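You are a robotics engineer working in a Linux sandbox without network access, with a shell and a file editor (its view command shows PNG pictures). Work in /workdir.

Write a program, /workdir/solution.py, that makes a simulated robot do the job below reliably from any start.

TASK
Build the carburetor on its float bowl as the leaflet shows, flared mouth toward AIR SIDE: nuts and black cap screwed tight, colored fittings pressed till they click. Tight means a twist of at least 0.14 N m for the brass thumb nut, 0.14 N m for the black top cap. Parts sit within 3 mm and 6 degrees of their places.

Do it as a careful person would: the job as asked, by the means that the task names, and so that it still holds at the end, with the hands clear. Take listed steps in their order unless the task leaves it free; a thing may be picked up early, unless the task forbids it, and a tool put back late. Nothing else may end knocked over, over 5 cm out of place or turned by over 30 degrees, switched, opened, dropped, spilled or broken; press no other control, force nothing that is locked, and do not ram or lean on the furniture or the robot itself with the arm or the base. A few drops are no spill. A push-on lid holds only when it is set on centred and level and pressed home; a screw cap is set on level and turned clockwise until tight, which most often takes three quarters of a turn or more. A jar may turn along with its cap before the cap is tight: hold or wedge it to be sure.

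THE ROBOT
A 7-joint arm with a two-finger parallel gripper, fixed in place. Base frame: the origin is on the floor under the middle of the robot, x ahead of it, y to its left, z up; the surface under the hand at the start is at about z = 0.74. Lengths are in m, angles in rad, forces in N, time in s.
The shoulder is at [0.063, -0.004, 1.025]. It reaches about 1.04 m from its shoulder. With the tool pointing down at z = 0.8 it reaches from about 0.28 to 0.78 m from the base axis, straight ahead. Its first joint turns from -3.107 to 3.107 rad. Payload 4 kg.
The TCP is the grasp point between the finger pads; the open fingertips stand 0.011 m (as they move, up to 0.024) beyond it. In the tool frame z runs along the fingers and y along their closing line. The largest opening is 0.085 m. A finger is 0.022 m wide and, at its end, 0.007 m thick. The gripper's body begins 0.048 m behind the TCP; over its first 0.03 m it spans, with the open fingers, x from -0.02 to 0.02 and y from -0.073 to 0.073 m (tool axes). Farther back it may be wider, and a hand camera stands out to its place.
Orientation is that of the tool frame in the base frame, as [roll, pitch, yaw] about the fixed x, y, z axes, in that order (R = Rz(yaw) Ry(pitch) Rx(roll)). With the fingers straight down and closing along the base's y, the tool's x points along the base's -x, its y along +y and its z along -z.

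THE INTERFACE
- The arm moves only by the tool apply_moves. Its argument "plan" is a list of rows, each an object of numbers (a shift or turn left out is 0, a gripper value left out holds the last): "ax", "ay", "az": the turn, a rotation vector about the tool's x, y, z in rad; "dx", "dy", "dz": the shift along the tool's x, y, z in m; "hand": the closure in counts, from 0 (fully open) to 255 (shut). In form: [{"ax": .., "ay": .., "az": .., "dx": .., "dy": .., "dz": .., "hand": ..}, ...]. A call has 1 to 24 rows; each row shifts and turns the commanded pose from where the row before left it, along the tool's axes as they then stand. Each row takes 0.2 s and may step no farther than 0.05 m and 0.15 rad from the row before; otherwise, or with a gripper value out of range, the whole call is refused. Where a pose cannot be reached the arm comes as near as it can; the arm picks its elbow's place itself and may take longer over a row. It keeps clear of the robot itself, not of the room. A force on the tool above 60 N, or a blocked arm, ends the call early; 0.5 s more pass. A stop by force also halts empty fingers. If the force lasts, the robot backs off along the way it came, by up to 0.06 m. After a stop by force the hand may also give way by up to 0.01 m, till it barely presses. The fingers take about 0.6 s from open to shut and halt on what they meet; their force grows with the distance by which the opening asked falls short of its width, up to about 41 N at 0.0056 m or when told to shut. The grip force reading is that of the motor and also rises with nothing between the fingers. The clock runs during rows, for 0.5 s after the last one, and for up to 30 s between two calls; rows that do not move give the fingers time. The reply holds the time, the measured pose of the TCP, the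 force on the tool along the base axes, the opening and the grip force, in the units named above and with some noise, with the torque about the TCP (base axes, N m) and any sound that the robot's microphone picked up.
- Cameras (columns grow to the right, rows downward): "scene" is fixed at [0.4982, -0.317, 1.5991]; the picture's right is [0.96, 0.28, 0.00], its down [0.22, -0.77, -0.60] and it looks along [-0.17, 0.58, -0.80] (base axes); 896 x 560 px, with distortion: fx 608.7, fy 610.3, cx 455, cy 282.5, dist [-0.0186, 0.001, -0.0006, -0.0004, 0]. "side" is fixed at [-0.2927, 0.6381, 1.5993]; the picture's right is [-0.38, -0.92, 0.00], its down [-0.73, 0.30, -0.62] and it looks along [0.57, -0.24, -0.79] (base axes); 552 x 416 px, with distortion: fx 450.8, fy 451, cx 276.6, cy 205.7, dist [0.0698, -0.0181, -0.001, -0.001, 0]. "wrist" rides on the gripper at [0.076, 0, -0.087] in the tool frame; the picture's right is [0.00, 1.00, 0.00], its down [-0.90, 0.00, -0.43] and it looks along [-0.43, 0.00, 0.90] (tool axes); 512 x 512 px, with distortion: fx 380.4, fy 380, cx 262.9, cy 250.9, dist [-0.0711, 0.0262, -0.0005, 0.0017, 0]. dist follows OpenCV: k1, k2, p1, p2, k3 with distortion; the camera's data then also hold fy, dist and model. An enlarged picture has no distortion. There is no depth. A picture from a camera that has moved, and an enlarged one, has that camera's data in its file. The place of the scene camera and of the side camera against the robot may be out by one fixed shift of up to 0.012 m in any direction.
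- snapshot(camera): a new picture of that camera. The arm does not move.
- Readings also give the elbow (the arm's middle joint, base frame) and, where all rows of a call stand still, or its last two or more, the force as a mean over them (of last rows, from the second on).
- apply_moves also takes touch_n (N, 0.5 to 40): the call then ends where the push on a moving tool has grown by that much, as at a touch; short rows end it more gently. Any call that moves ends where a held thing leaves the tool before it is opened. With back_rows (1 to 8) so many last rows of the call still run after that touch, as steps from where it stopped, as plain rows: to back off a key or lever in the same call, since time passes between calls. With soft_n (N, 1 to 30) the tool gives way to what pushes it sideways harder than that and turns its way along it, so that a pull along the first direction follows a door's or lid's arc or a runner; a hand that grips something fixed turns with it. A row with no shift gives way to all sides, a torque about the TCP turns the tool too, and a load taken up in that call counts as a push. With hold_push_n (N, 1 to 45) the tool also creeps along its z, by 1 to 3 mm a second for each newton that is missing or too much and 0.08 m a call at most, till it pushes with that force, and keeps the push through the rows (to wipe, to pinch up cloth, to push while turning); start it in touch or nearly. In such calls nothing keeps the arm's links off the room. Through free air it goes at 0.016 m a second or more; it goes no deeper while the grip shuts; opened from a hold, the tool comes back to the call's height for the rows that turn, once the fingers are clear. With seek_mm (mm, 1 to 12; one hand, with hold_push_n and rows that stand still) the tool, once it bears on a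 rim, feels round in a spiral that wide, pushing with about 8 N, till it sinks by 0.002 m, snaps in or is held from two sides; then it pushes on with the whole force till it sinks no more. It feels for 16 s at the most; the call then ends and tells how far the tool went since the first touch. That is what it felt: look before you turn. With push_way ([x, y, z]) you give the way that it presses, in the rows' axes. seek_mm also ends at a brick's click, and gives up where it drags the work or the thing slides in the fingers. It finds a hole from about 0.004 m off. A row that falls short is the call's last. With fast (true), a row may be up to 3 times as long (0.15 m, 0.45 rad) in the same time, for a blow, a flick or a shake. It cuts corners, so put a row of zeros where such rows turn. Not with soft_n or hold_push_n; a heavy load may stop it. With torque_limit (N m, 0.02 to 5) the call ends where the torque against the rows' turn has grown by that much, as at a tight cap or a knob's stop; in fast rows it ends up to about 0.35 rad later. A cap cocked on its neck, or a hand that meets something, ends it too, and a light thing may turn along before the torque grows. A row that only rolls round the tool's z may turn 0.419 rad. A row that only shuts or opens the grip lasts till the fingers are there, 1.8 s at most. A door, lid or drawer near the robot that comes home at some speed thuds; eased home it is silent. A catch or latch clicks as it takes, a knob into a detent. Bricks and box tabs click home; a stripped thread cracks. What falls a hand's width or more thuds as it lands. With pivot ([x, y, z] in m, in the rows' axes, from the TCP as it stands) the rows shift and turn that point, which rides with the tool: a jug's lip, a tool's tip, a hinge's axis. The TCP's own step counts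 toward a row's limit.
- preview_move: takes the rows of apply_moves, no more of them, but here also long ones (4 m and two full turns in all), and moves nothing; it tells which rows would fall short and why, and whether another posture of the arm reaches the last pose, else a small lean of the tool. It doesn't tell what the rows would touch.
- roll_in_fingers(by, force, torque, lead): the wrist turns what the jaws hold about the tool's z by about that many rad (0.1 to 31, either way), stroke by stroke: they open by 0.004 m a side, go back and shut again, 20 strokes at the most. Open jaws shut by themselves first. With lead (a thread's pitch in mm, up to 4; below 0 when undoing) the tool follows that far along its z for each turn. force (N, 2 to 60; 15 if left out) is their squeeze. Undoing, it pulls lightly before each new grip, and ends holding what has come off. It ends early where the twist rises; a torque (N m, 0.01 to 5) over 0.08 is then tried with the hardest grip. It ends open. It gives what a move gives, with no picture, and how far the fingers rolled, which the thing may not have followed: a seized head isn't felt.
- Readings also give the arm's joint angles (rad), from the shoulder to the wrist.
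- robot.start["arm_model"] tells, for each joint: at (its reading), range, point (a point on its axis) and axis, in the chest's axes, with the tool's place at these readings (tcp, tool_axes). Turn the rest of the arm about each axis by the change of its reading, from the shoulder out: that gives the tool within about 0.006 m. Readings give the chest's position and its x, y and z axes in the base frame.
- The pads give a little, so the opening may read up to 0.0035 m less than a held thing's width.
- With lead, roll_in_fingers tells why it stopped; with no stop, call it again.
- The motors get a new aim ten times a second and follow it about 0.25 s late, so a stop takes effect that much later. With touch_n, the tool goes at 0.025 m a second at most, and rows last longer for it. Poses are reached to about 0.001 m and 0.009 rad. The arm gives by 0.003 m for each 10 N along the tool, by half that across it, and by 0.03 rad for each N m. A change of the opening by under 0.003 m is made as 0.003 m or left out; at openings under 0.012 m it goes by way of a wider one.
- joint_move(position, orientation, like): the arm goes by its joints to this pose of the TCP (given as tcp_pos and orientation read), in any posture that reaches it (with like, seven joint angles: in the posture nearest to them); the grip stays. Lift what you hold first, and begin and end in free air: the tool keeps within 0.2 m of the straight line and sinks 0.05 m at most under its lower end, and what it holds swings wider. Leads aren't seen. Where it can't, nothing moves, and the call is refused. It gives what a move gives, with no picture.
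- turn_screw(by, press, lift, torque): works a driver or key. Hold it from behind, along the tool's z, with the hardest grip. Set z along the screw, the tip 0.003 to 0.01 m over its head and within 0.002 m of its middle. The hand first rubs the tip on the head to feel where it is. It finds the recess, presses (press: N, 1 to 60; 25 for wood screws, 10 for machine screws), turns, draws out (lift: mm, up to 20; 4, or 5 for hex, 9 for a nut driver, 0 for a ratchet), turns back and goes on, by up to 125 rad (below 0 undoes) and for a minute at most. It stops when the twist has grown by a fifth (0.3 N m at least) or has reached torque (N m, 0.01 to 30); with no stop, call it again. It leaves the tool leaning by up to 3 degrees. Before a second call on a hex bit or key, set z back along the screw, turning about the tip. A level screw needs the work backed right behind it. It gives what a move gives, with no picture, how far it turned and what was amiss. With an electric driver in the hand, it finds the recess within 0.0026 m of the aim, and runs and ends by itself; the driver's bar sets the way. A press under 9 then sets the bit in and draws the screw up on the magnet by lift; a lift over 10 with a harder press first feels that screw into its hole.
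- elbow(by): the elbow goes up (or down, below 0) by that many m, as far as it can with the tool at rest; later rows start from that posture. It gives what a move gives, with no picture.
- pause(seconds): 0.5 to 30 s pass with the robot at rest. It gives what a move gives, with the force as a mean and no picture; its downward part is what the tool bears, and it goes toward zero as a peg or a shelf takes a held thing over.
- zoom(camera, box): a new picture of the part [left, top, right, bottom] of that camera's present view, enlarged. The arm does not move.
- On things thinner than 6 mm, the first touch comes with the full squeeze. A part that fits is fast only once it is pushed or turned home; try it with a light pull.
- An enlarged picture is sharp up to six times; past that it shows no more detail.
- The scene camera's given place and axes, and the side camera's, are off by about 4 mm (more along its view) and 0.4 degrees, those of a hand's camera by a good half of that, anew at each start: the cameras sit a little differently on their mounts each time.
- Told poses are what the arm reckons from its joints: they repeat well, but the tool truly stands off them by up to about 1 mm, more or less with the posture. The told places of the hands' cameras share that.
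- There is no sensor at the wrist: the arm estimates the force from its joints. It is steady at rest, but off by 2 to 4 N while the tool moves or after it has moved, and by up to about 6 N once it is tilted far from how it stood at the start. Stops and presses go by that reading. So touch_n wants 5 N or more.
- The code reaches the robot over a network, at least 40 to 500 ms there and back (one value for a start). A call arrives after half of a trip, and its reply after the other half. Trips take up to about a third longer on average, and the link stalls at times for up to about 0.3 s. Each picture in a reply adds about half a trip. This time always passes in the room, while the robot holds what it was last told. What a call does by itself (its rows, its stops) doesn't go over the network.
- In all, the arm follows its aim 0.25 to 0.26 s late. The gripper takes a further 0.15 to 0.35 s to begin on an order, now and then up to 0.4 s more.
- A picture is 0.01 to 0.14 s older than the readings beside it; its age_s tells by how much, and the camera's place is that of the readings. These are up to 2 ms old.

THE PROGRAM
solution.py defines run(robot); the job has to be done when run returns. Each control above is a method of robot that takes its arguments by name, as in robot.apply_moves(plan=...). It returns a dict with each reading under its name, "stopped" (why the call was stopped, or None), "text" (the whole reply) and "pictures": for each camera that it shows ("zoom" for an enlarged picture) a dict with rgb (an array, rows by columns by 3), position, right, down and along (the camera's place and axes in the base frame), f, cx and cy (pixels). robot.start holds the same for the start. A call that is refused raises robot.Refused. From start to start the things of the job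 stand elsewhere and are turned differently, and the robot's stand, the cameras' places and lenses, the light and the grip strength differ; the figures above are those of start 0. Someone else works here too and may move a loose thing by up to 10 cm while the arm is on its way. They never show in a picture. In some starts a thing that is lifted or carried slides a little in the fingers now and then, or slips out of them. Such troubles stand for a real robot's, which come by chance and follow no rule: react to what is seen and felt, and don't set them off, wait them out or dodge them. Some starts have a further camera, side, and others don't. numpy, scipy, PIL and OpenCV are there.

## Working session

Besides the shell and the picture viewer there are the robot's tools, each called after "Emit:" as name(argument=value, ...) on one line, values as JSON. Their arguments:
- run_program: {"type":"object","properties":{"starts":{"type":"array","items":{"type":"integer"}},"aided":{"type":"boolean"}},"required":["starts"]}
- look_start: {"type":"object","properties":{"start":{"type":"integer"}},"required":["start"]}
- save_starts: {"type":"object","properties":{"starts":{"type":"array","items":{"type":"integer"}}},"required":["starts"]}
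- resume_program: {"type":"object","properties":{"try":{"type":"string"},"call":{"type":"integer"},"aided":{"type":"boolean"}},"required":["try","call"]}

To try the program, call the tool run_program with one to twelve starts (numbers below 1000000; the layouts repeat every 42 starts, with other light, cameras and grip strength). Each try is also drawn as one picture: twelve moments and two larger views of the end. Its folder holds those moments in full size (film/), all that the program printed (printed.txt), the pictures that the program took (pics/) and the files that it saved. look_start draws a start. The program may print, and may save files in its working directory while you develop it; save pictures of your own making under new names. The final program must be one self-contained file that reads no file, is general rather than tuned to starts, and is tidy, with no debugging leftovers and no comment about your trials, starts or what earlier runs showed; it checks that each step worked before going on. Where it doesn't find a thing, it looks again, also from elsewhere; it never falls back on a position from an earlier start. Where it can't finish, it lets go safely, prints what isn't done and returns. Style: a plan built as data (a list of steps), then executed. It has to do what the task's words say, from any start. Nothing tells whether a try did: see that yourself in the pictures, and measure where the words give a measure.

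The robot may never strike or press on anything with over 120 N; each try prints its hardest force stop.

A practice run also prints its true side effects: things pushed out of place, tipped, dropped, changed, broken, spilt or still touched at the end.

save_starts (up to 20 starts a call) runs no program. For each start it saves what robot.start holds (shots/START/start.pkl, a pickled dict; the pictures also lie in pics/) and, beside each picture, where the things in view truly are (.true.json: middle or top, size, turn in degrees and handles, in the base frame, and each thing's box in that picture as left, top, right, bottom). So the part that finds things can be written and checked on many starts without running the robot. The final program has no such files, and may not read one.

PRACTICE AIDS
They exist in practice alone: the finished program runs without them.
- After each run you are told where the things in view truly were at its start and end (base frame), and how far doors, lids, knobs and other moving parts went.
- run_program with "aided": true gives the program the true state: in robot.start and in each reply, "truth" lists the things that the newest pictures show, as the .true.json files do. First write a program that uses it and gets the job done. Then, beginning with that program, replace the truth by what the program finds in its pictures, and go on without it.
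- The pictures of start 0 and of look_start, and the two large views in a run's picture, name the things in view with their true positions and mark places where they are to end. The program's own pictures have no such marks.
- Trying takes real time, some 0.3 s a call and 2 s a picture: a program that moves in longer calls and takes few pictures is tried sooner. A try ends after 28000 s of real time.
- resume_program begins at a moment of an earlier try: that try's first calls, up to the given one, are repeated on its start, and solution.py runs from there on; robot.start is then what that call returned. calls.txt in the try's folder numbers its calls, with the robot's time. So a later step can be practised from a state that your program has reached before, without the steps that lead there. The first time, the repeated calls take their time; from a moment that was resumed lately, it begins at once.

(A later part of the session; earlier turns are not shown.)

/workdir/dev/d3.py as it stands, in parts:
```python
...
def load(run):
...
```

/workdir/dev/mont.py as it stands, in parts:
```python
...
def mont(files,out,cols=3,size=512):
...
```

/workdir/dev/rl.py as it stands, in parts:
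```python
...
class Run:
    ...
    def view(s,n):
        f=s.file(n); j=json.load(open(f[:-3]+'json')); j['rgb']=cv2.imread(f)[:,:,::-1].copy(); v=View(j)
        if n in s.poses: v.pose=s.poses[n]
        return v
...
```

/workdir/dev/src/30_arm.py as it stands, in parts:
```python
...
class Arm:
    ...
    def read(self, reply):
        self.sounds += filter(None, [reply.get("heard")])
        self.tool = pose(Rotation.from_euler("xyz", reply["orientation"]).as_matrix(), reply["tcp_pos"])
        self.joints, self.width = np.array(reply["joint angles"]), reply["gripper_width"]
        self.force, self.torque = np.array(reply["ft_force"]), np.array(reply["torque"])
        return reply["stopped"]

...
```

```bash
cd /workdir; cat dev/dbg.py; cat dev/rl.py; cat dev/h1.py; cat dev/t2.py; cat dev/ov.py; cat dev/tw.py; cat dev/sub.py; nproc; ls runs | tail -20
```

```text
# ======== development harness
import pickle, base64, zlib, traceback, os, time
np.set_printoptions(precision=1, suppress=True, linewidth=200)
LOG = open('log.txt', 'w')
def log(*a): print(*a, file=LOG, flush=True)
KN = {k.name: k for k in list(globals().values()) if isinstance(k, Kind)}
SN = {id(k.shape): k.name.split()[-1] if k is not CAP else 'topcap' for k in KN.values()}
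class Tap:
    def __init__(s, robot, start=None, n=0): s.r = robot; s.start = start or robot.start; s.Refused = robot.Refused; s.n = n; s.truth = []; s.pics = 0
    def __getattr__(s, name):
        def call(**kw):
            t0 = time.time()
            try: r = getattr(s.r, name)(**kw)
            except s.Refused as e: log('  - %s REFUSED %s' % (name, str(e)[:150]), np.array(kw.get('like', [])), BB.arm.joints); raise
            s.n += 1; w = WALL.setdefault(name, [0, 0, 0]); w[0] += 1; w[1] += time.time() - t0; w[2] += len(r.get('pictures') or ())
            if r.get('truth'): s.truth = r['truth']
            if name in ('zoom', 'snapshot'): return r
            o = {k: v for k, v in kw.items() if k not in ('plan', 'position', 'orientation', 'like')}
            if 'plan' in kw: o['n'] = len(kw['plan']); o.update({'hand': kw['plan'][0]['hand']} if 'hand' in kw['plan'][0] else {})
            extra = {k: v for k, v in r.items() if k not in KNOWN and not k.startswith('stopped')}
            log('  %d %s %s z=%.1f F=%s tz=%.3f w=%.1f g=%.0f %s %s' % (s.n, name[:5], o, (r['tcp_pos'][2] - .74) * 1000, np.array(r['ft_force']), r['torque'][2], r['gripper_width'] * 1000, r['grasp_force'], (r['stopped'] or '').replace('the force on the tool changed by as much as was asked','TOUCH').split('; the commanded')[0][:140], extra or ''))
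            return r
        return call
KNOWN = {'stopped', 'text', 'time', 'tcp_pos', 'orientation', 'ft_force', 'torque', 'gripper_width', 'grasp_force', 'joint angles', 'elbow', 'pictures', 'truth', 'chest position', 'chest axes', 'mean force', "joints allow a turn about the tool's z of"}
_fit, _look, _spot = fit, Camera.look, Scene.spot
FITS = []; WALL = {}; T0 = time.time()
def look(self, *a, **k):
    v = _look(self, *a, **k); v.n = TAP.n; v.truth = TAP.truth; return v
Camera.look = look
def fit(shape, T, views, *a, **k):
    R, m = _fit(shape, T, views, *a, **k)
    FITS.append((TAP.n, SN.get(id(shape)), T, R, float(m), [(getattr(v, 'n', -1), v.pose) for v in views])); return R, m
import re
Finder.note = lambda self, *w: log('#', re.sub(r'np.float\d+\(([^)]*)\)', r'\1', ' '.join('%.2f' % x if isinstance(x, (float, np.floating)) else str(x) for x in w)))
def save(b, name):
    st = dict(n=TAP.n, held=b.held and b.scene.things.index(b.held), things=[(t.kind.name, t.pose, t.score, t.loose) for t in b.scene.things], scene={k: v for k, v in vars(b.scene).items() if k != 'things'},
              cam={k: v for k, v in vars(b.camera).items() if k not in ('arm', 'first')}, arm={k: v for k, v in vars(b.arm).items() if k not in ('robot', 'reply')},
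              own={k: v for k, v in vars(b).items() if k not in ('robot', 'arm', 'scene', 'camera', 'planner', 'held') and isinstance(v, (int, float, str, np.ndarray, type(None)))},
              start={k: ({c: {q: (x[:, :, :] * 0 if q == 'rgb' else x) for q, x in p.items()} for c, p in v.items()} if k == 'pictures' else v) for k, v in TAP.start.items() if k != 'truth'})
    open(name + '.state', 'wb').write(zlib.compress(pickle.dumps(st)))
def tell(b, kind):
    B = b.scene.the(BOWL).pose
    for t in TAP.truth:
        if t['name'].split()[-1] == kind.name.split()[-1] and norm(np.array(t['centre']) - B[:3, 3]) < .2:
            log('# truth', t['name'], put(inv(B), t['centre'])[:2] / MM, 'z', [round((z - .74) * 1000) for z in t['foot_top_z']], 'tilt', t['tilt'], *(['yaw %.1f' % ((t['yaw'] - heading_of(B[:3, 0]) / DEG + 90) % 180 - 90)] if kind.sides else []))
_do, _survey = Builder.do, Builder.survey
def do(self, step, *a, **k):
    n = PLAN.index(step)
    if n < FIRST or n in SKIP: return
    log('==', n, step.name, 'call', TAP.n, 'cpu %.0f' % time.process_time(), 'wall %.0f' % (time.time() - T0)); save(self, 'step%02d' % n)
    if n > LAST: raise SystemError('end of test')
    try: return _do(self, step, *a, **k)
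    finally: tell(self, step.kind)
def survey(self):
    global BB; BB = self
    if not STATE:
        _survey(self); B = inv(self.scene.the(BOWL).pose)
        log('error', self.camera.error * 1000, 'table %.4f' % self.scene.table, 'clutter', len(self.scene.clutter))
        for t in self.scene.things: log('thing', t.kind.name, '%.2f' % t.score, put(B, t.middle) / MM, 'up %.1f' % t.pose[2, 2], '%.0f' % (heading_of((B @ t.pose)[:3, 0]) / DEG))
        return
    st = ST; self.scene.things = [Thing(KN[k], *r) for k, *r in st['things']]
    vars(self.scene).update(st['scene']); vars(self.camera).update(st['cam']); vars(self.arm).update(st['arm']); vars(self).update(st['own'])
    self.held = None if st.get('held') is None else self.scene.things[st['held']]
    if 'experiment' in globals(): experiment(self); raise SystemError
Builder.do, Builder.survey = do, survey
_mh = Builder.measure_hold
def measure_hold(self, view):
    _mh(self, view); p = self.held
    c = [t for t in view.truth if t['name'].split()[-1] == p.kind.name.split()[-1] and norm(np.array(t['centre']) - p.middle) < .04]
    if c:
        m = (p.corners.min(0) + p.corners.max(0)) / 2; e = (m - c[0]['centre']) / MM
        log('#   err', e, 'tilt %.0f/%.0f' % (between(p.pose[:3, 2], Z) / DEG, c[0]['tilt']), '!!' if norm(e) > 2.5 else '')
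Builder.measure_hold = measure_hold
_line_up = Builder.line_up
def line_up(self, place):
    r = _line_up(self, place); self.seat_ = r[0]; save(self, 'line%d' % TAP.n); return r
Builder.line_up = line_up
_run = run
def run(robot):
    global TAP, ST
    ST = pickle.loads(zlib.decompress(base64.b64decode(STATE))) if STATE else None
    TAP = Tap(robot, ST and ST['start'], ST['n'] if ST else 0)
    try: _run(TAP)
    except SystemError: pass
    except Exception: log(traceback.format_exc()); print(traceback.format_exc()[-300:])
    pickle.dump(FITS, open('fits.pkl', 'wb')); log('cpu %.0f' % time.process_time(), 'calls', TAP.n, 'wall %.0f' % (time.time() - T0), {k: np.round(v) for k, v in WALL.items()})
"load a run: views by Tap number"
import glob,pickle,json,zlib,numpy as np,cv2,os,re
exec(''.join(open(f).read() for f in sorted(glob.glob('/workdir/dev/src/*.py'))))
np.set_printoptions(precision=2,suppress=True,linewidth=200)
KN = {k.name: k for k in list(globals().values()) if isinstance(k, Kind)}
class Run:
    def __init__(s,name):
        s.dir=glob.glob('/workdir/runs/%s*'%name)[0]; s.fits=pickle.load(open(s.dir+'/fits.pkl','rb'))
        s.js={f:json.load(open(f)) for f in glob.glob(s.dir+'/pics/*.json') if 'true' not in f and ('zoom' in f or 'wrist' in f)}
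        s.poses={n:P for f in s.fits for n,P in f[5]}
        calls=[l.split() for l in open(s.dir+'/calls.txt') if l[0].isdigit()]
        txt=open(s.dir+'/log.txt').read(); logged={int(x) for x in re.findall(r'^  (\d+) ',txt,re.M)}; last=int(re.findall(r'calls (\d+)',txt)[-1])
        s.shots=[n for n in range(min(logged),last+1) if n not in logged]
        s.files=sorted(glob.glob(s.dir+'/pics/*.png'),key=lambda f:int(os.path.basename(f).split('_')[0]))
        s.files=[f for f in s.files if not os.path.basename(f).startswith('000')]; s.files=s.files[-len(s.shots):]
    def file(s,n): return s.files[s.shots.index(n)-len(s.shots)]
    def view(s,n):
        f=s.file(n); j=json.load(open(f[:-3]+'json')); j['rgb']=cv2.imread(f)[:,:,::-1].copy(); v=View(j)
        if n in s.poses: v.pose=s.poses[n]
        return v
    def state(s,name): return pickle.loads(zlib.decompress(open(s.dir+'/'+name+'.state','rb').read()))
def overlay(v,shape,T,col=(0,255,255)):
    im=v.rgb[:,:,::-1].copy(); sp,_=shape.edges(put(inv(T),v.pose[:3,3]))
    for p in v.pixels(put(T,sp)): cv2.circle(im,tuple(np.round(p*16).astype(int).tolist()),24,col,-1,cv2.LINE_AA,4)
    return im
import sys; exec(open('/workdir/dev/rl.py').read())
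for name in sys.argv[2:]:
    r=Run(name); txt=open(r.dir+'/log.txt').read()
    kind=[k for k in KN.values() if sys.argv[1] in k.name and k is not BOWL][0]
    seen=set(); out=[]
    lines=txt.split('\n'); holds=[]
    for i,l in enumerate(lines):
        if l.startswith('# hold'):
            j=i-1
            while not re.match(r'  \d+ ',lines[j]): j-=1
            holds.append(int(lines[j].split()[0])+1)
    for f in r.fits:
        if f[1]==kind.name.split()[-1] and len(f[5])==1 and f[0] in holds and f[0] not in seen:
            seen.add(f[0]); v=r.view(f[0]); told=r.state('step00')['cam']['told']; tool=v.told@inv(told)
            v.blind|=v.draw(hand_shape(kind.grips[0].width*MM),tool)>0
            across=tool[:3,1]; down=unit(across[2]*across-Z); axes=np.c_[np.cross(across,down),across,down]
            res=[]
            for slack in ((0.6,0.5,2,0.5,1.2,0.5),(0.2,0.4,2,0.5,1.2,0.5)):
                T,met=fit(kind.shape,f[2],[v],slack,axes)
                res+=[met,*((put(T,kind.shape.middle)-put(f[2],kind.shape.middle))@axes/MM),*(untwist(T@inv(f[2]))[3:]@axes/DEG)]
            old=[f[4],*((put(f[3],kind.shape.middle)-put(f[2],kind.shape.middle))@axes/MM)]
            out.append(old+res)
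            if len(out)>=7: break
    print(name); print(np.round(out,1))
"offline planning over all saved layouts, with true places and boxes for the stands"
from d5 import *
import time
KINDS=dict(bowl=BOWL,rack=RACK,gasket=GASKET,cradle=CRADLE,body=BODY,cap=CAP,float=FLOAT,boot=BOOT,choke=CHOKE,inlet=INLET,nut=NUT,vent=VENT,needle=NEEDLE,spring=SPRING,slide=SLIDE)
class Fake:
    def __init__(s,st): s.start=st
def world(s):
    st=pickle.load(open(f'/workdir/shots/{s}/start.pkl','rb')); arm=Arm(Fake(st)); S=Scene(); S.table=.739
    for k,sh,T in scene(s,[]):
        if k in('bowl','rack'): T=raised(T,-.001)
        if k=='bowl': B=T
        if k in('nut','choke','boot','float','cap','slide','spring','body'): T=raised(T,S.table-lowest(sh,T))
        S.things.append(Thing(KINDS[k],T,1,k not in('bowl','rack','cradle')))
    S.top=put(B,grid(np.arange(-.52,.52,.02),np.arange(-.31,.5,.02),[0]))
    F=[View(st['pictures'][c]) for c in ('scene','side')]
    S.things.append(Thing(STAND,B@shift((.241,.212,0))@turned(Z,np.pi),1,False))
    v=F[0]; top=S.top; v.tone=S.find_table([v]); S.top=top
    t=next((t for t in S.spot(STAND,[v],S.things) if abs(heading_of((inv(B)@t.pose)[:3,0]))<.5),None)
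    L=inv(B)@t.pose if t else shift((-.255,.23,0)); S.things.append(Thing(STAND,B@L,1,False))
    return arm,S,heading_of(L[:3,0]),L[1,3]
if __name__=='__main__':
  for s in map(int,sys.argv[1:]):
    arm,S,ang,d=world(s); P=Planner(arm,S); out=[]; t0=time.time()
    for step in PLAN:
        th=next(t for t in S.things if t.kind is step.kind and t.loose); seat=P.seat(step); txt=step.kind.name.split()[-1][:5]
        for it in range(4):
            import itertools
            r=P.next_move(th,step)
            if r is None: txt+=' FAIL'; th.pose=seat.poses[0]; break
            g,pl=r
            tool=th.pose@g.pose; txt+=' %d'%round(between(tool[:3,2],-Z)/DEG)+('r%d'%round(abs(tool[2,1])/DEG) if abs(tool[2,1])>.1 else '')
            T,h=P.delivery(pl,g.pose,g.width,Space(S,th),.8*MM); th.pose=T
            if pl.onto and pl.onto.kind is step.onto:
                if h: txt+='h%.0f'%(h/MM)
                if pl.screwed: txt+='a%.0f'%(P.arc(T@g.pose,g.width,Space(S,th),2*MM)[1]/DEG)
                break
            txt+='U' if T[2,2]>.9 else 'L'
        else: txt+=' LOOP'
        th.loose=False; out+=[txt]*(txt.split()[1][0]!='0' or len(txt.split())>2)
    print(s,'%.0f %.3f'%(ang/DEG,d),'|'.join(out),'%.0fs'%(time.time()-t0),flush=True)
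"ov.py RUN n1,n2 [cols size]: overlay the last fits on those views"
import sys; sys.path.insert(0,'/workdir/dev')
exec(open('/workdir/dev/rl.py').read()); from mont import mont
SN = {k.name.split()[-1] if k is not CAP else 'topcap':k.shape for k in KN.values()}
r=Run(sys.argv[1]); ims=[]
for n in map(int,sys.argv[2].split(',')):
    v=r.view(n); last={}
    for f in r.fits:
        if any(m==n for m,_ in f[5]): last[f[1]]=f if f[1] not in last or f[4]>last[f[1]][4] else last[f[1]]
    im=v.rgb[:,:,::-1].copy()
    for (name,f),col in zip(last.items(),[(0,255,255),(255,0,255),(0,0,255)]):
        sp,_=SN[name].edges(put(inv(f[3]),v.pose[:3,3]))
        for p in v.pixels(put(f[3],sp)): cv2.circle(im,tuple(np.round(p*16).astype(int).tolist()),20,col,-1,cv2.LINE_AA,4)
    cv2.putText(im,str(n),(4,18),0,0.6,(255,255,255),2); ims.append(im)
mont(ims,'/workdir/dev/a.png',int(sys.argv[3]) if len(sys.argv)>3 else 2,int(sys.argv[4]) if len(sys.argv)>4 else 640)
import re,glob,sys,numpy as np
for d in sorted(glob.glob('/workdir/runs/%s*'%sys.argv[1]),key=lambda d:int(d.split('start')[1])):
    L=open(d+'/log.txt').read().split('\n'); step=None; out={}; prev=None; st=False; fine=False
    for l in L:
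        if l.startswith('=='): step=int(l.split()[1])
        m=re.search(r'tz=(\S+) w=(\S+) g=(\d+)',l)
        if not m or step not in (4,5,12): continue
        tz=float(m[1])
        if 'torque_limit' in l: prev=tz; st='torque grew' in l; fine=False
        elif "'hand'" in l:
            if prev is not None: out.setdefault(step,[]).append(('f' if fine else '!' if st else '')+'%d'%round(100*(prev-tz)))
            prev=None
        elif prev is not None: prev=tz; fine=True
    for k,v in out.items(): print(d.split('start')[1],k,' '.join(v[:48]))
def sub(p,*pairs):
    p='/workdir/dev/src/'+p; s=open(p).read()
    for a,b in zip(pairs[::2],pairs[1::2]):
        assert s.count(a)==1,(p,a,s.count(a)); s=s.replace(a,b)
    open(p,'w').write(s)
2
021_start0
022_start0
023_start0
024_start1
024_start2
024_start3
024_start4
025_start0
026_start1
026_start10
026_start11
026_start13
026_start14
026_start2
026_start3
026_start4
026_start5
026_start6
026_start8
026_start9
```

```bash
cd /workdir; python3 dev/tw.py 026 | cut -c1-200; awk '/^== 4/,/^== 5/' runs/026_start3/log.txt | cut -c1-150 | head -120
```

```text
1 4 1 2 2 1 0 2 3 1 2 2 5 1 1 3 1 0 2 2 0 2 4 0 !-1 !-19 !0 f29 f30
1 5 2 5 2 2 -2 -1 0 -1 1 -2 3 5 5 -14 -8 10 3 6 -7 -8 2 -10 1 5 -2 !-17 18 !-8 !-10 9 20 23 3 25 24 30 !-15 !-1 !-15 18 !3 14 20 !1 !-12 15 12 22
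1 12 !-2 -3 f0 f6 f4 f24 f30
2 4 12 3 -5 10 -2 19 4 -13 -8 -22 -14 -8 11 18 6 17 5 -9 9 -21 -3 4 -12 -2 4 f32 f20
2 5 5 2 7 9 -2 -5 15 2 -2 15 -4 0 -4 -6 6 -4 1 -1 -1 -6 9 -3 -10 -2 6 f18 f27
2 12 2 -4 f2 f19 f-10 f2 f54
3 4 -1 3 0 -3 1 3 -8 1 3 1 -11 3 0 0 2 1 1 4 1 1 4 2 2 !-7 f16 f5 f24
3 5 !0 -3 3 -4 1 -3 2 2 8 1 -1 2 1 1 -5 -1 -1 5 0 0 1 2 -2 7 4 19 20 12 !-20 f29 f19 f16
3 12 1 f-3 f1 f58 f23
4 4 4 3 5 14 12 11 -5 -7 -8 10 5 -4 -20 -1 -17 -15 16 -7 3 3 3 16 -1 7 27 27 !-19 17 21 23 5 6 26 -6 13 !-22 25 17 13 27 19 15 26 17 !-13 24 26 12
4 5 0 -5 12 -3 f6 f-11 f6 f10 f7
5 4 2 2 6 6 4 4 0 1 0 1 -6 -6 0 -1 0 0 5 -6 1 -1 -2 3 -2 -2 -3 14 11 !-19 !-20 9 !-18 13 !-20 10 !-6 7 !-13 f27 f20
5 5 5 8 -1 1 3 8 -1 -7 0 -5 11 2 6 3 4 6 8 9 -13 -4 -17 -1 0 -1 2 14 !-19 !-8 !-17 !-14 18 !-6 11 0 16 12 4 7 0 7 6 9 17 !-15 19 !-20 5 !-13
5 12 0 8 f0 f41 f4 f2 f8 f-2 f2 f3 f2 f2 f0 f4
6 4 4 3 0 4 1 2 4 3 -6 3 4 4 4 -8 2 4 3 4 5 4 2 7 1 2 4 1 f4 f3 f4 f3 f4 f5 f3 f29 f15
6 5 17 -5 -11 -7 19 3 -11 -1 25 -5 -2 1 10 4 11 8 3 -14 -12 12 9 -25 -25 23 6 20 !-13 11 !11 f13 f1
6 12 2 f3 f6 f7 f36 f32
8 4 -1 -3 1 0 -1 5 -3 -4 4 3 -9 1 1 0 -4 0 -1 8 2 -4 -7 -1 f26 f22 f16
8 5 2 -10 -2 -3 -1 1 -1 6 -1 -5 -3 2 -1 0 -1 4 -2 -2 -2 0 0 -3 3 -1 -3 15 17 21 26 19 f14 f3 f24
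8 12 4 f0 f6 f2 f2 f-1 f1 f3 f-1 f4 f3 f4 f-7
9 4 1 1 6 -3 2 -1 1 1 0 2 3 3 1 1 1 3 7 -1 1 3 0 -1 0 0 f2 f33
9 5 2 -3 2 4 -3 3 -16 11 -3 6 4 -3 8 7 2 3 1 2 -9 -6 2 -3 f4 f0 f16 f19 f22 f13 f16 f33 f17 f28 f15 f35
9 12 -2 -1 f3 f33
10 4 1 1 -3 5 1 4 4 3 0 0 2 0 1 4 2 3 4 4 f3 f2 f1 f2 f28 f20
10 5 3 -2 14 20 14 -16 13 -27 -4 -12 0 0 4 -14 11 7 -5 -8 -1 14 2 15 -1 -1 1 f9 f22
10 12 -10 10 f-8 f25 f-1 f-2 f12 f4 f3
11 4 3 0 -1 -14 -1 7 10 0 1 2 1 8 4 -7 -1 19 6 -1 3 5 3 4 19 !-3 17 29 19 18 !-15 20 6 27 !-9 !9 19 !-13 23 33 9 16 27 22 7 16 26 25 !-14 12
11 5 -1 1 2 4 4 1 14 0 0 2 2 -3 0 3 1 2 0 0 0 0 4 2 2 0 1 !-5 !-13 !-10 36 !-9 2 5 -9 !-4 f-2 f31
11 12 8 3 f-3 f41 f-7 f1 f9 f56
13 4 5 6 8 -1 -6 8 -1 -11 -4 0 -7 3 2 0 -6 -11 3 -7 3 12 3 4 16 18 22 18 25 28 f38 f18
13 5 2 1 3 2 1 0 2 1 4 2 1 0 11 -11 -2 1 0 -1 2 -1 1 2 -1 -3 0 -1 3 1 0 11 26 !-5 20 17 29 19 24 !-4 37 11 22 16 18 10 !-1 31 22 25
14 4 1 1 2 0 3 3 7 -2 -2 5 6 7 2 -2 4 -3 -2 4 1 6 -4 3 10 5 1 f19 f20 f18 f11 f19 f20
14 5 0 4 5 3 4 6 4 f6 f5 f7 f10 f4 f6 f4 f8 f3 f8 f3 f9
== 4 first thumb nut call 169 cpu 65 wall 565
  170 joint {} z=100.4 F=[ 1.7 -0.7 -0.1] tz=-0.070 w=47.3 g=0  
  172 joint {} z=96.8 F=[2.1 0.3 0. ] tz=-0.210 w=47.3 g=0  
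# examine thumb nut [(0.79, 0.96, 0.0), (0.36, 0.58, 1.0), (0.79, 0.95, 0.0), (0.37, 0.59, -1.0), (0.45, 0.6, 0.0), (0.42, 0.56, -0.0)]
# grasp (22, -90, 11.5, 4, 0)
  174 apply {'n': 1, 'hand': 156} z=96.9 F=[2.1 0.5 0. ] tz=-0.200 w=33.3 g=0  
  175 joint {} z=95.2 F=[ 1.1 -0.7 -1.1] tz=-0.140 w=33.3 g=0  
# confirm 0.98 [ 0.1  0.  -0. ]
  177 apply {'n': 2} z=68.7 F=[ 1.5  0.  -0.9] tz=-0.220 w=33.3 g=0  
  178 apply {'touch_n': 6, 'n': 13} z=30.1 F=[ 2.5 -1.6  2.2] tz=-0.160 w=33.3 g=0  
# confirm 0.92 [ 0.  -0.1 -0. ]
# off [ 0.4 -0.  -0.3]
  180 apply {'n': 1, 'hand': 213} z=30.5 F=[ 2.4 -1.9  2.2] tz=-0.120 w=22.0 g=37  
  181 apply {'n': 2} z=40.2 F=[ 1.3 -0.4 -2.1] tz=-0.120 w=22.0 g=36  
  182 apply {'n': 6} z=74.7 F=[ 2.  -1.3 -2.8] tz=0.080 w=22.0 g=37  
# hold 0.98 [-0.2  0.4  0.2 -0.   0.5 -0. ]
#   err [ 1.1  0.1 -0.5] tilt 89/90 
  184 joint {} z=44.0 F=[ 3.1 -2.  -0.5] tz=-0.200 w=22.0 g=37  
# hold 0.99 [-0.1  0.4 -0.2  0.   0.3  0. ]
#   err [ 0.2 -1.9 -1.3] tilt 90/91 
  186 apply {'n': 3} z=33.1 F=[ 2.8 -2.   0.1] tz=-0.170 w=22.0 g=37  
# hold 0.99 [-0.2  0.4 -0.2  0.   0.4  0. ]
#   err [-0.8 -1.3 -1.1] tilt 90/90 
  188 apply {'n': 1} z=31.2 F=[ 0.9 -0.9 -0.8] tz=-0.120 w=22.0 g=37  
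  189 apply {'touch_n': 6, 'n': 3} z=29.5 F=[ 1.5 -2.   3.2] tz=-0.170 w=22.0 g=37  
# over 0.46
  190 apply {'n': 1, 'hand': 165} z=29.5 F=[ 1.8 -1.1  0.2] tz=-0.180 w=30.4 g=0  
  191 apply {'n': 6} z=71.0 F=[ 2.3 -3.1 -2.5] tz=-0.090 w=30.4 g=0  
# grasp (22, -60, 11.5, 2.5, 0)
  192 apply {'n': 1, 'hand': 156} z=70.3 F=[ 2.3 -3.1 -2.6] tz=-0.090 w=33.6 g=0  
  193 joint {} z=84.3 F=[ 2.1 -0.6 -0.2] tz=0.050 w=33.6 g=0  
# confirm 0.38 [ 0.3 -0.4  0. ]
# trouble the thumb nut is no longer at its place
  195 apply {'n': 5} z=123.6 F=[ 1.3 -2.6 -1. ] tz=0.320 w=33.6 g=0  
  196 joint {} z=100.6 F=[ 2.9 -2.6  0.2] tz=-0.140 w=33.6 g=0  
  198 joint {} z=97.1 F=[ 0.3 -1.   0.8] tz=0.020 w=33.6 g=0  
# examine thumb nut [(0.37, 0.49, 0.0), (0.32, 0.54, 1.0), (0.77, 0.97, 0.0), (0.39, 0.64, -1.0), (0.33, 0.5, 0.0), (0.37, 0.51, -0.0)]
# grasp (22, -60, 11.5, 2.5, 0)
  200 apply {'n': 1, 'hand': 156} z=97.1 F=[ 0.3 -1.1  0.7] tz=0.000 w=33.6 g=0  
  201 joint {} z=84.9 F=[ 3.7 -1.2  0.5] tz=-0.060 w=33.6 g=0  
# confirm 0.99 [0.1 0.5 0. ]
  203 apply {'n': 2} z=62.6 F=[ 0.6 -2.8  0.8] tz=0.090 w=33.6 g=0  
  204 apply {'touch_n': 6, 'n': 13} z=28.9 F=[ 0.8 -1.8  1.1] tz=-0.010 w=33.6 g=0  
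# confirm 0.98 [-0.1 -0.3 -0. ]
# off [ 0.  -0.5 -0.7]
  206 apply {'n': 1, 'hand': 213} z=29.1 F=[ 0.7 -1.6  1.4] tz=-0.020 w=22.0 g=37  
  207 apply {'n': 2} z=39.7 F=[ 1.1 -1.  -3.1] tz=-0.020 w=22.0 g=37  
  208 apply {'n': 6} z=69.3 F=[ 2.5 -1.3 -2.1] tz=0.110 w=22.0 g=38  
# hold 0.99 [ 0.2  0.2  0.2 -0.  -0.3 -0.1]
#   err [ 0.5 -1.4 -0.6] tilt 90/90 
  210 joint {} z=138.8 F=[ 3.1 -0.4 -3.7] tz=-0.210 w=22.0 g=37  
  211 joint {} z=127.6 F=[-0.4 -0.9 -3.7] tz=-0.300 w=22.0 g=37  
  212 joint {} z=35.4 F=[ 1.2 -2.3 -0.5] tz=-0.310 w=22.0 g=37  
# hold 1.00 [ 0.4  0.2 -0.1 -0.  -0.1 -0.1]
#   err [ 0.5  0.  -1.5] tilt 0/1 
  214 apply {'n': 3} z=25.5 F=[ 0.5 -1.2  0.5] tz=-0.190 w=22.0 g=37  
# hold 0.95 [ 0.3  0.2 -0.  -0.1 -0.2 -0.1]
#   err [ 0.3  0.2 -1.4] tilt 0/1 
  216 apply {'n': 1} z=22.4 F=[ 1.5 -2.  -0.5] tz=-0.140 w=22.0 g=37  
  217 apply {'touch_n': 6, 'n': 1} z=21.3 F=[ 1.1 -1.8 -0.1] tz=-0.160 w=22.0 g=37  
# over 0.62
  218 apply {'n': 1, 'hand': 165} z=21.5 F=[ 1.  -1.8  0.4] tz=-0.190 w=30.8 g=0  
  219 apply {'n': 6} z=44.3 F=[-0.9 -0.3 -2.7] tz=-0.310 w=30.8 g=0  
# grasp (22, 0, 16.0, 0, 0)
  220 apply {'n': 1, 'hand': 156} z=44.0 F=[-1.  -0.3 -2.8] tz=-0.300 w=33.6 g=0  
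  221 joint {} z=119.7 F=[ 1.5 -0.5 -2.8] tz=-0.050 w=33.6 g=0  
  222 joint {} z=121.4 F=[ 0.8 -2.6 -0.5] tz=0.070 w=33.6 g=0  
  223 joint {} z=103.7 F=[ 2.6 -1.2  1.8] tz=-0.040 w=33.6 g=0  
# confirm 1.00 [ 0.1 -0.3  0. ]
  225 apply {'n': 2} z=78.5 F=[1.2 1.1 2.4] tz=0.020 w=33.6 g=0  
  226 apply {'touch_n': 6, 'n': 14} z=39.1 F=[ 2.3 -0.3  2.2] tz=-0.050 w=33.6 g=0  
# confirm 0.93 [ 0.2  0.2 -0. ]
# off [-0.1 -0.3  0. ]
  228 apply {'n': 1, 'hand': 213} z=39.6 F=[2.8 0.  1.8] tz=-0.030 w=22.0 g=37  
  229 apply {'n': 2} z=49.3 F=[ 0.8 -0.8 -1.9] tz=-0.180 w=22.0 g=37  
  230 apply {'n': 6} z=84.2 F=[ 1.4 -1.6 -2.2] tz=-0.200 w=22.0 g=37  
# hold 0.90 [ 0.   0.4  0.   0.1 -0.1  0. ]
#   err [ 1.  -0.3 -0.6] tilt 0/0 
  232 joint {} z=139.6 F=[ 1.  -1.1 -1.9] tz=-0.060 w=22.0 g=37  
  233 joint {} z=139.7 F=[-0.5 -0.7  0.4] tz=-0.170 w=22.0 g=37  
  234 joint {} z=127.6 F=[ 0.7 -1.1  0.5] tz=-0.120 w=22.0 g=37  
# hold 0.85 [-0.6  0.4 -0.1 -0.1  1.3  0. ]
#   err [ 0.1 -0.3 -0.2] tilt 1/0 
# onto 0.99 [-0.2  0.3 -0.1]
  236 apply {'n': 3} z=116.7 F=[ 0.2 -2.9  0.1] tz=0.050 w=22.0 g=37  
# hold 0.83 [-0.7  0.5 -0.   0.1  1.5 -0. ]
#   err [ 0.  -0.3 -0. ] tilt 0/2 
# onto 1.00 [-0.1 -0.1 -0. ]
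  238 apply {'n': 1} z=114.9 F=[ 0.9 -0.8  0. ] tz=0.060 w=22.0 g=38  
  239 apply {'touch_n': 6, 'n': 13} z=111.5 F=[ 1.1 -0.6 -3. ] tz=0.010 w=22.0 g=37 stopped in row 6: TOUCH 
# over 13.27
  240 apply {'touch_n': 12, 'n': 11} z=105.8 F=[ 1.4 -1.1  1.4] tz=-0.050 w=22.0 g=38 stopped in row 11: TOUCH 
# over 7.57
  241 apply {'torque_limit': 0.4, 'n': 13} z=105.6 F=[ 0.8 -2.3  3.4] tz=-0.110 w=22.0 g=37  
  242 apply {'n': 1, 'hand': 168} z=103.7 F=[ 0.9 -2.8 -0.2] tz=-0.100 w=28.7 g=0  
# height 0.97 [ 0.1 -0.3  7.3]
  244 apply {'n': 6} z=105.4 F=[ 1.2 -2.1 -1.1] tz=0.020 w=28.7 g=0  
  245 apply {'n': 1, 'hand': 213} z=105.6 F=[ 2.5 -4.3 -1.1] tz=-0.040 w=21.7 g=37  
  246 apply {'torque_limit': 0.4, 'n': 7} z=105.1 F=[-0.8 -4.3  3.5] tz=-0.150 w=21.7 g=37  
  247 apply {'n': 1, 'hand': 168} z=105.1 F=[ 0.8  0.1 -0.4] tz=-0.180 w=28.7 g=0  
  248 apply {'n': 6} z=105.4 F=[ 1.6 -1.4 -1.4] tz=-0.040 w=28.7 g=0  
  249 apply {'n': 1, 'hand': 213} z=105.3 F=[ 1.3 -2.7 -1. ] tz=-0.120 w=21.7 g=37  
  250 apply {'torque_limit': 0.4, 'n': 7} z=104.9 F=[ 0.5 -5.7  3.7] tz=-0.190 w=21.7 g=38  
  251 apply {'n': 1, 'hand': 168} z=104.8 F=[ 1.1 -1.9 -0.2] tz=-0.190 w=28.7 g=0  
  252 apply {'n': 6} z=104.5 F=[ 0.2 -1.3 -0.4] tz=-0.120 w=28.7 g=0  
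  253 apply {'n': 1, 'hand': 213} z=104.5 F=[ 0.8 -3.3 -0.6] tz=-0.120 w=22.0 g=37  
  254 apply {'torque_limit': 0.4, 'n': 7} z=104.2 F=[-0.5 -6.   3.4] tz=0.040 w=22.0 g=37  
  255 apply {'n': 1, 'hand': 168} z=104.3 F=[ 1.3 -2.3  0.9] tz=0.070 w=28.7 g=0  
# height 0.94 [ 0.2 -0.4  6.9]
  257 apply {'n': 6} z=104.7 F=[-0.2 -1.8 -1. ] tz=0.020 w=28.7 g=0  
  258 apply {'n': 1, 'hand': 213} z=105.0 F=[ 2.2 -4.   0.4] tz=0.030 w=22.0 g=38  
  259 apply {'torque_limit': 0.4, 'n': 7} z=104.8 F=[ 0.5 -4.1  3.2] tz=-0.010 w=22.0 g=37  
  260 apply {'n': 1, 'hand': 168} z=104.7 F=[ 1.2 -0.2 -0.2] tz=-0.020 w=29.0 g=0  
  261 apply {'n': 6} z=104.7 F=[ 0.7  0.1 -1.8] tz=0.050 w=28.7 g=0  
  262 apply {'n': 1, 'hand': 213} z=104.8 F=[ 1.6 -2.  -1.1] tz=0.060 w=21.7 g=37  
  263 apply {'torque_limit': 0.4, 'n': 7} z=104.6 F=[ 1.9 -4.6  1.5] tz=-0.130 w=21.7 g=38  
  264 apply {'n': 1, 'hand': 168} z=104.6 F=[ 2.7 -0.8 -0.1] tz=-0.160 w=28.7 g=0  
  265 apply {'n': 6} z=105.2 F=[ 3.  -1.4 -0.2] tz=-0.150 w=28.7 g=0  
  266 apply {'n': 1, 'hand': 213} z=105.2 F=[ 0.9 -4.8  2.4] tz=-0.180 w=21.7 g=38  
  267 apply {'torque_limit': 0.4, 'n': 7} z=104.9 F=[ 1.3 -4.   3.4] tz=-0.120 w=21.7 g=37  
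```

```bash
cd /workdir; python3 - <<'E'
import json,glob,collections
c=collections.defaultdict(collections.Counter)
for s in range(30):
    seen={}
    for f in glob.glob(f'shots/{s}/pics/*.true.json'):
        j=json.load(open(f)); 
        for t in (j if isinstance(j,list) else j.get('things',[])): seen[(t['name'],tuple(t['centre']))]=t
    for t in seen.values(): c[t['name']][round(t.get('tilt',-1)/10)*10]+=1
for k,v in c.items(): print(k,dict(v))
E
ls runs/026_start13; sed -n 1,5p runs/026_start13/printed.txt; grep -n -E "^# (examine|trouble|check|truth)|^==" runs/026_start13/log.txt | head -20 | cut -c1-170
```

```text
black float {0: 60}
green bowl gasket {0: 30}
carburetor body {0: 30}
throttle slide {0: 30}
brass jet needle {0: 30}
slide spring {0: 30}
brass thumb nut {90: 60}
black top cap {0: 30}
red cable boot {90: 30}
blue choke plunger {90: 30}
yellow vent cap {0: 30}
white fuel inlet {0: 30}
calls.txt
film
film.png
fits.pkl
line1013.state
line1041.state
line107.state
line1074.state
line1100.state
line202.state
line231.state
line256.state
line281.state
line312.state
line334.state
line516.state
line536.state
line58.state
line85.state
line935.state
line970.state
line992.state
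log.txt
pics
printed.txt
solution.py
step00.state
step01.state
step02.state
step03.state
step04.state
step05.state
step06.state
step07.state
step08.state
step09.state
step10.state
step11.state
Done: first float on its pin
second float on its pin: the float does not go into its place
Done: second float on its pin
Done: gasket over the studs
Done: body over the studs
41:== 0 first float on its pin call 37 cpu 49 wall 289
44:# examine float [(0.76, 0.83, -0.0), (0.85, 0.93, 1.0), (0.77, 0.84, -0.0), (0.35, 0.49, -0.0)]
76:# check 0.78 [ 0.6  0.2  0.8 -0.3  0.5  4. ]
77:# truth black float [-17.  -1.] z [24, 48] tilt 0 yaw 6.2
78:== 1 second float on its pin call 64 cpu 50 wall 341
81:# examine float [(0.8, 0.91, 1.0), (0.79, 0.9, 1.0), (0.81, 0.92, 0.0), (0.39, 0.55, -0.0)]
268:# trouble the float does not go into its place
288:# examine float [(0.6, 0.67, 1.0), (0.6, 0.67, 1.0), (0.74, 0.82, 0.0), (0.24, 0.34, 0.0)]
320:# check 0.98 [ 0.3 -0.6  0.4  0.4  1.3  0.6]
321:# truth black float [-17.3  -0.5] z [24, 48] tilt 0 yaw 6.0
322:# truth black float [14.6  0.2] z [24, 48] tilt 0 yaw -0.0
323:== 2 gasket over the studs call 235 cpu 69 wall 690
326:# examine gasket [(0.58, 0.77, 1.0), (0.15, 0.27, 1.0), (0.57, 0.76, 1.0)]
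355:# check 0.82 [-0.   0.1  0.   0.2  0.5 -0.2]
356:# truth green bowl gasket [-1.4  0.5] z [52, 55] tilt 0 yaw -0.0
357:== 3 body over the studs call 260 cpu 69 wall 728
360:# examine carburetor body [(0.3, 0.38, 1.0), (0.61, 0.76, 1.0), (0.39, 0.5, 1.0), (0.34, 0.44, 1.0)]
391:# check 0.74 [ 0.5  0.5  0.3  0.1 -0.2  0. ]
392:# truth carburetor body [-0.1 -2.3] z [55, 133] tilt 0 yaw 0.1
393:== 4 first thumb nut call 289 cpu 71 wall 770
```

```bash
cd /workdir; sed -n '78,84p;268,292p' runs/026_start13/log.txt | cut -c1-150; python3 - <<'E'
import sys; sys.path.insert(0,'dev')
exec(open('dev/rl.py').read()); from mont import mont
r=Run('026_start13'); ims=[r.view(n).rgb[:,:,::-1] for n in (39,41,66,68)]
mont(ims,'dev/a.png',4,400)
E
```

```text
== 1 second float on its pin call 64 cpu 50 wall 341
  65 joint {} z=113.1 F=[ 0.8 -0.9  0.9] tz=-0.050 w=32.0 g=0  
  67 joint {} z=108.5 F=[-0.7 -0.5  2. ] tz=0.000 w=32.0 g=0  
# examine float [(0.8, 0.91, 1.0), (0.79, 0.9, 1.0), (0.81, 0.92, 0.0), (0.39, 0.55, -0.0)]
# grasp (42, -60, 11.5, 0, 0)
  69 apply {'n': 1, 'hand': 96} z=108.7 F=[-0.7 -0.5  1.9] tz=0.000 w=52.9 g=0  
  70 joint {} z=86.4 F=[ 0.3  0.  -1.7] tz=0.020 w=52.9 g=0  
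# trouble the float does not go into its place
  196 apply {'n': 4} z=161.9 F=[ 0.2 -0.1  1.5] tz=-0.110 w=24.0 g=31  
  197 joint {} z=136.6 F=[ 0.1 -0.5 -0.2] tz=0.010 w=24.0 g=32  
  198 joint {} z=50.3 F=[-2.2  0.4  0.7] tz=0.050 w=24.0 g=31  
# hold 0.70 [ 0.4  0.4 -0.  -0.  -1.   0.2]
#   err [ 1.2  0.3 -1.2] tilt 2/90 
  200 apply {'n': 3} z=41.4 F=[ 0.1 -1.7  1. ] tz=-0.060 w=24.0 g=32  
# hold 0.71 [-0.7  0.4 -0.4 -0.   1.3  0.2]
#   err [ 1.2 -0.2 -0.1] tilt 2/90 
  202 apply {'n': 1} z=37.5 F=[-1.1  0.2  0.1] tz=-0.080 w=24.0 g=32  
  203 apply {'touch_n': 6, 'n': 3} z=37.0 F=[ 0.8 -1.5  3.5] tz=-0.050 w=24.0 g=31  
# over 1.02
# variant deep guided
  204 apply {'n': 1, 'hand': 181} z=37.0 F=[ 0.7 -1.9 -0.3] tz=-0.050 w=24.5 g=0  
  205 apply {'n': 2} z=37.0 F=[ 0.9 -2.  -0.4] tz=-0.050 w=24.5 g=0  
  206 apply {'n': 1, 'hand': 159} z=37.0 F=[ 1.1 -1.9 -0.5] tz=-0.050 w=32.5 g=0  
  207 apply {'n': 6} z=79.4 F=[ 1.2 -0.5  1.4] tz=-0.120 w=32.5 g=0  
  208 apply {'n': 5} z=124.0 F=[-0.6 -1.9 -1.9] tz=-0.050 w=32.5 g=0  
  209 joint {} z=113.8 F=[ 0.  -2.4 -0.5] tz=0.020 w=32.5 g=0  
  211 joint {} z=109.2 F=[-0.6  0.   0.3] tz=-0.030 w=32.5 g=0  
# examine float [(0.6, 0.67, 1.0), (0.6, 0.67, 1.0), (0.74, 0.82, 0.0), (0.24, 0.34, 0.0)]
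# grasp (42, 30, 16.0, 0, 0)
  213 apply {'n': 1, 'hand': 96} z=109.3 F=[-0.7 -0.1  0.2] tz=-0.030 w=53.6 g=0  
  214 joint {} z=121.0 F=[-0.7 -1.9 -0.1] tz=-0.100 w=53.6 g=0  
  215 joint {} z=118.7 F=[-1.7  1.7  0.4] tz=-0.450 w=53.6 g=0  
```

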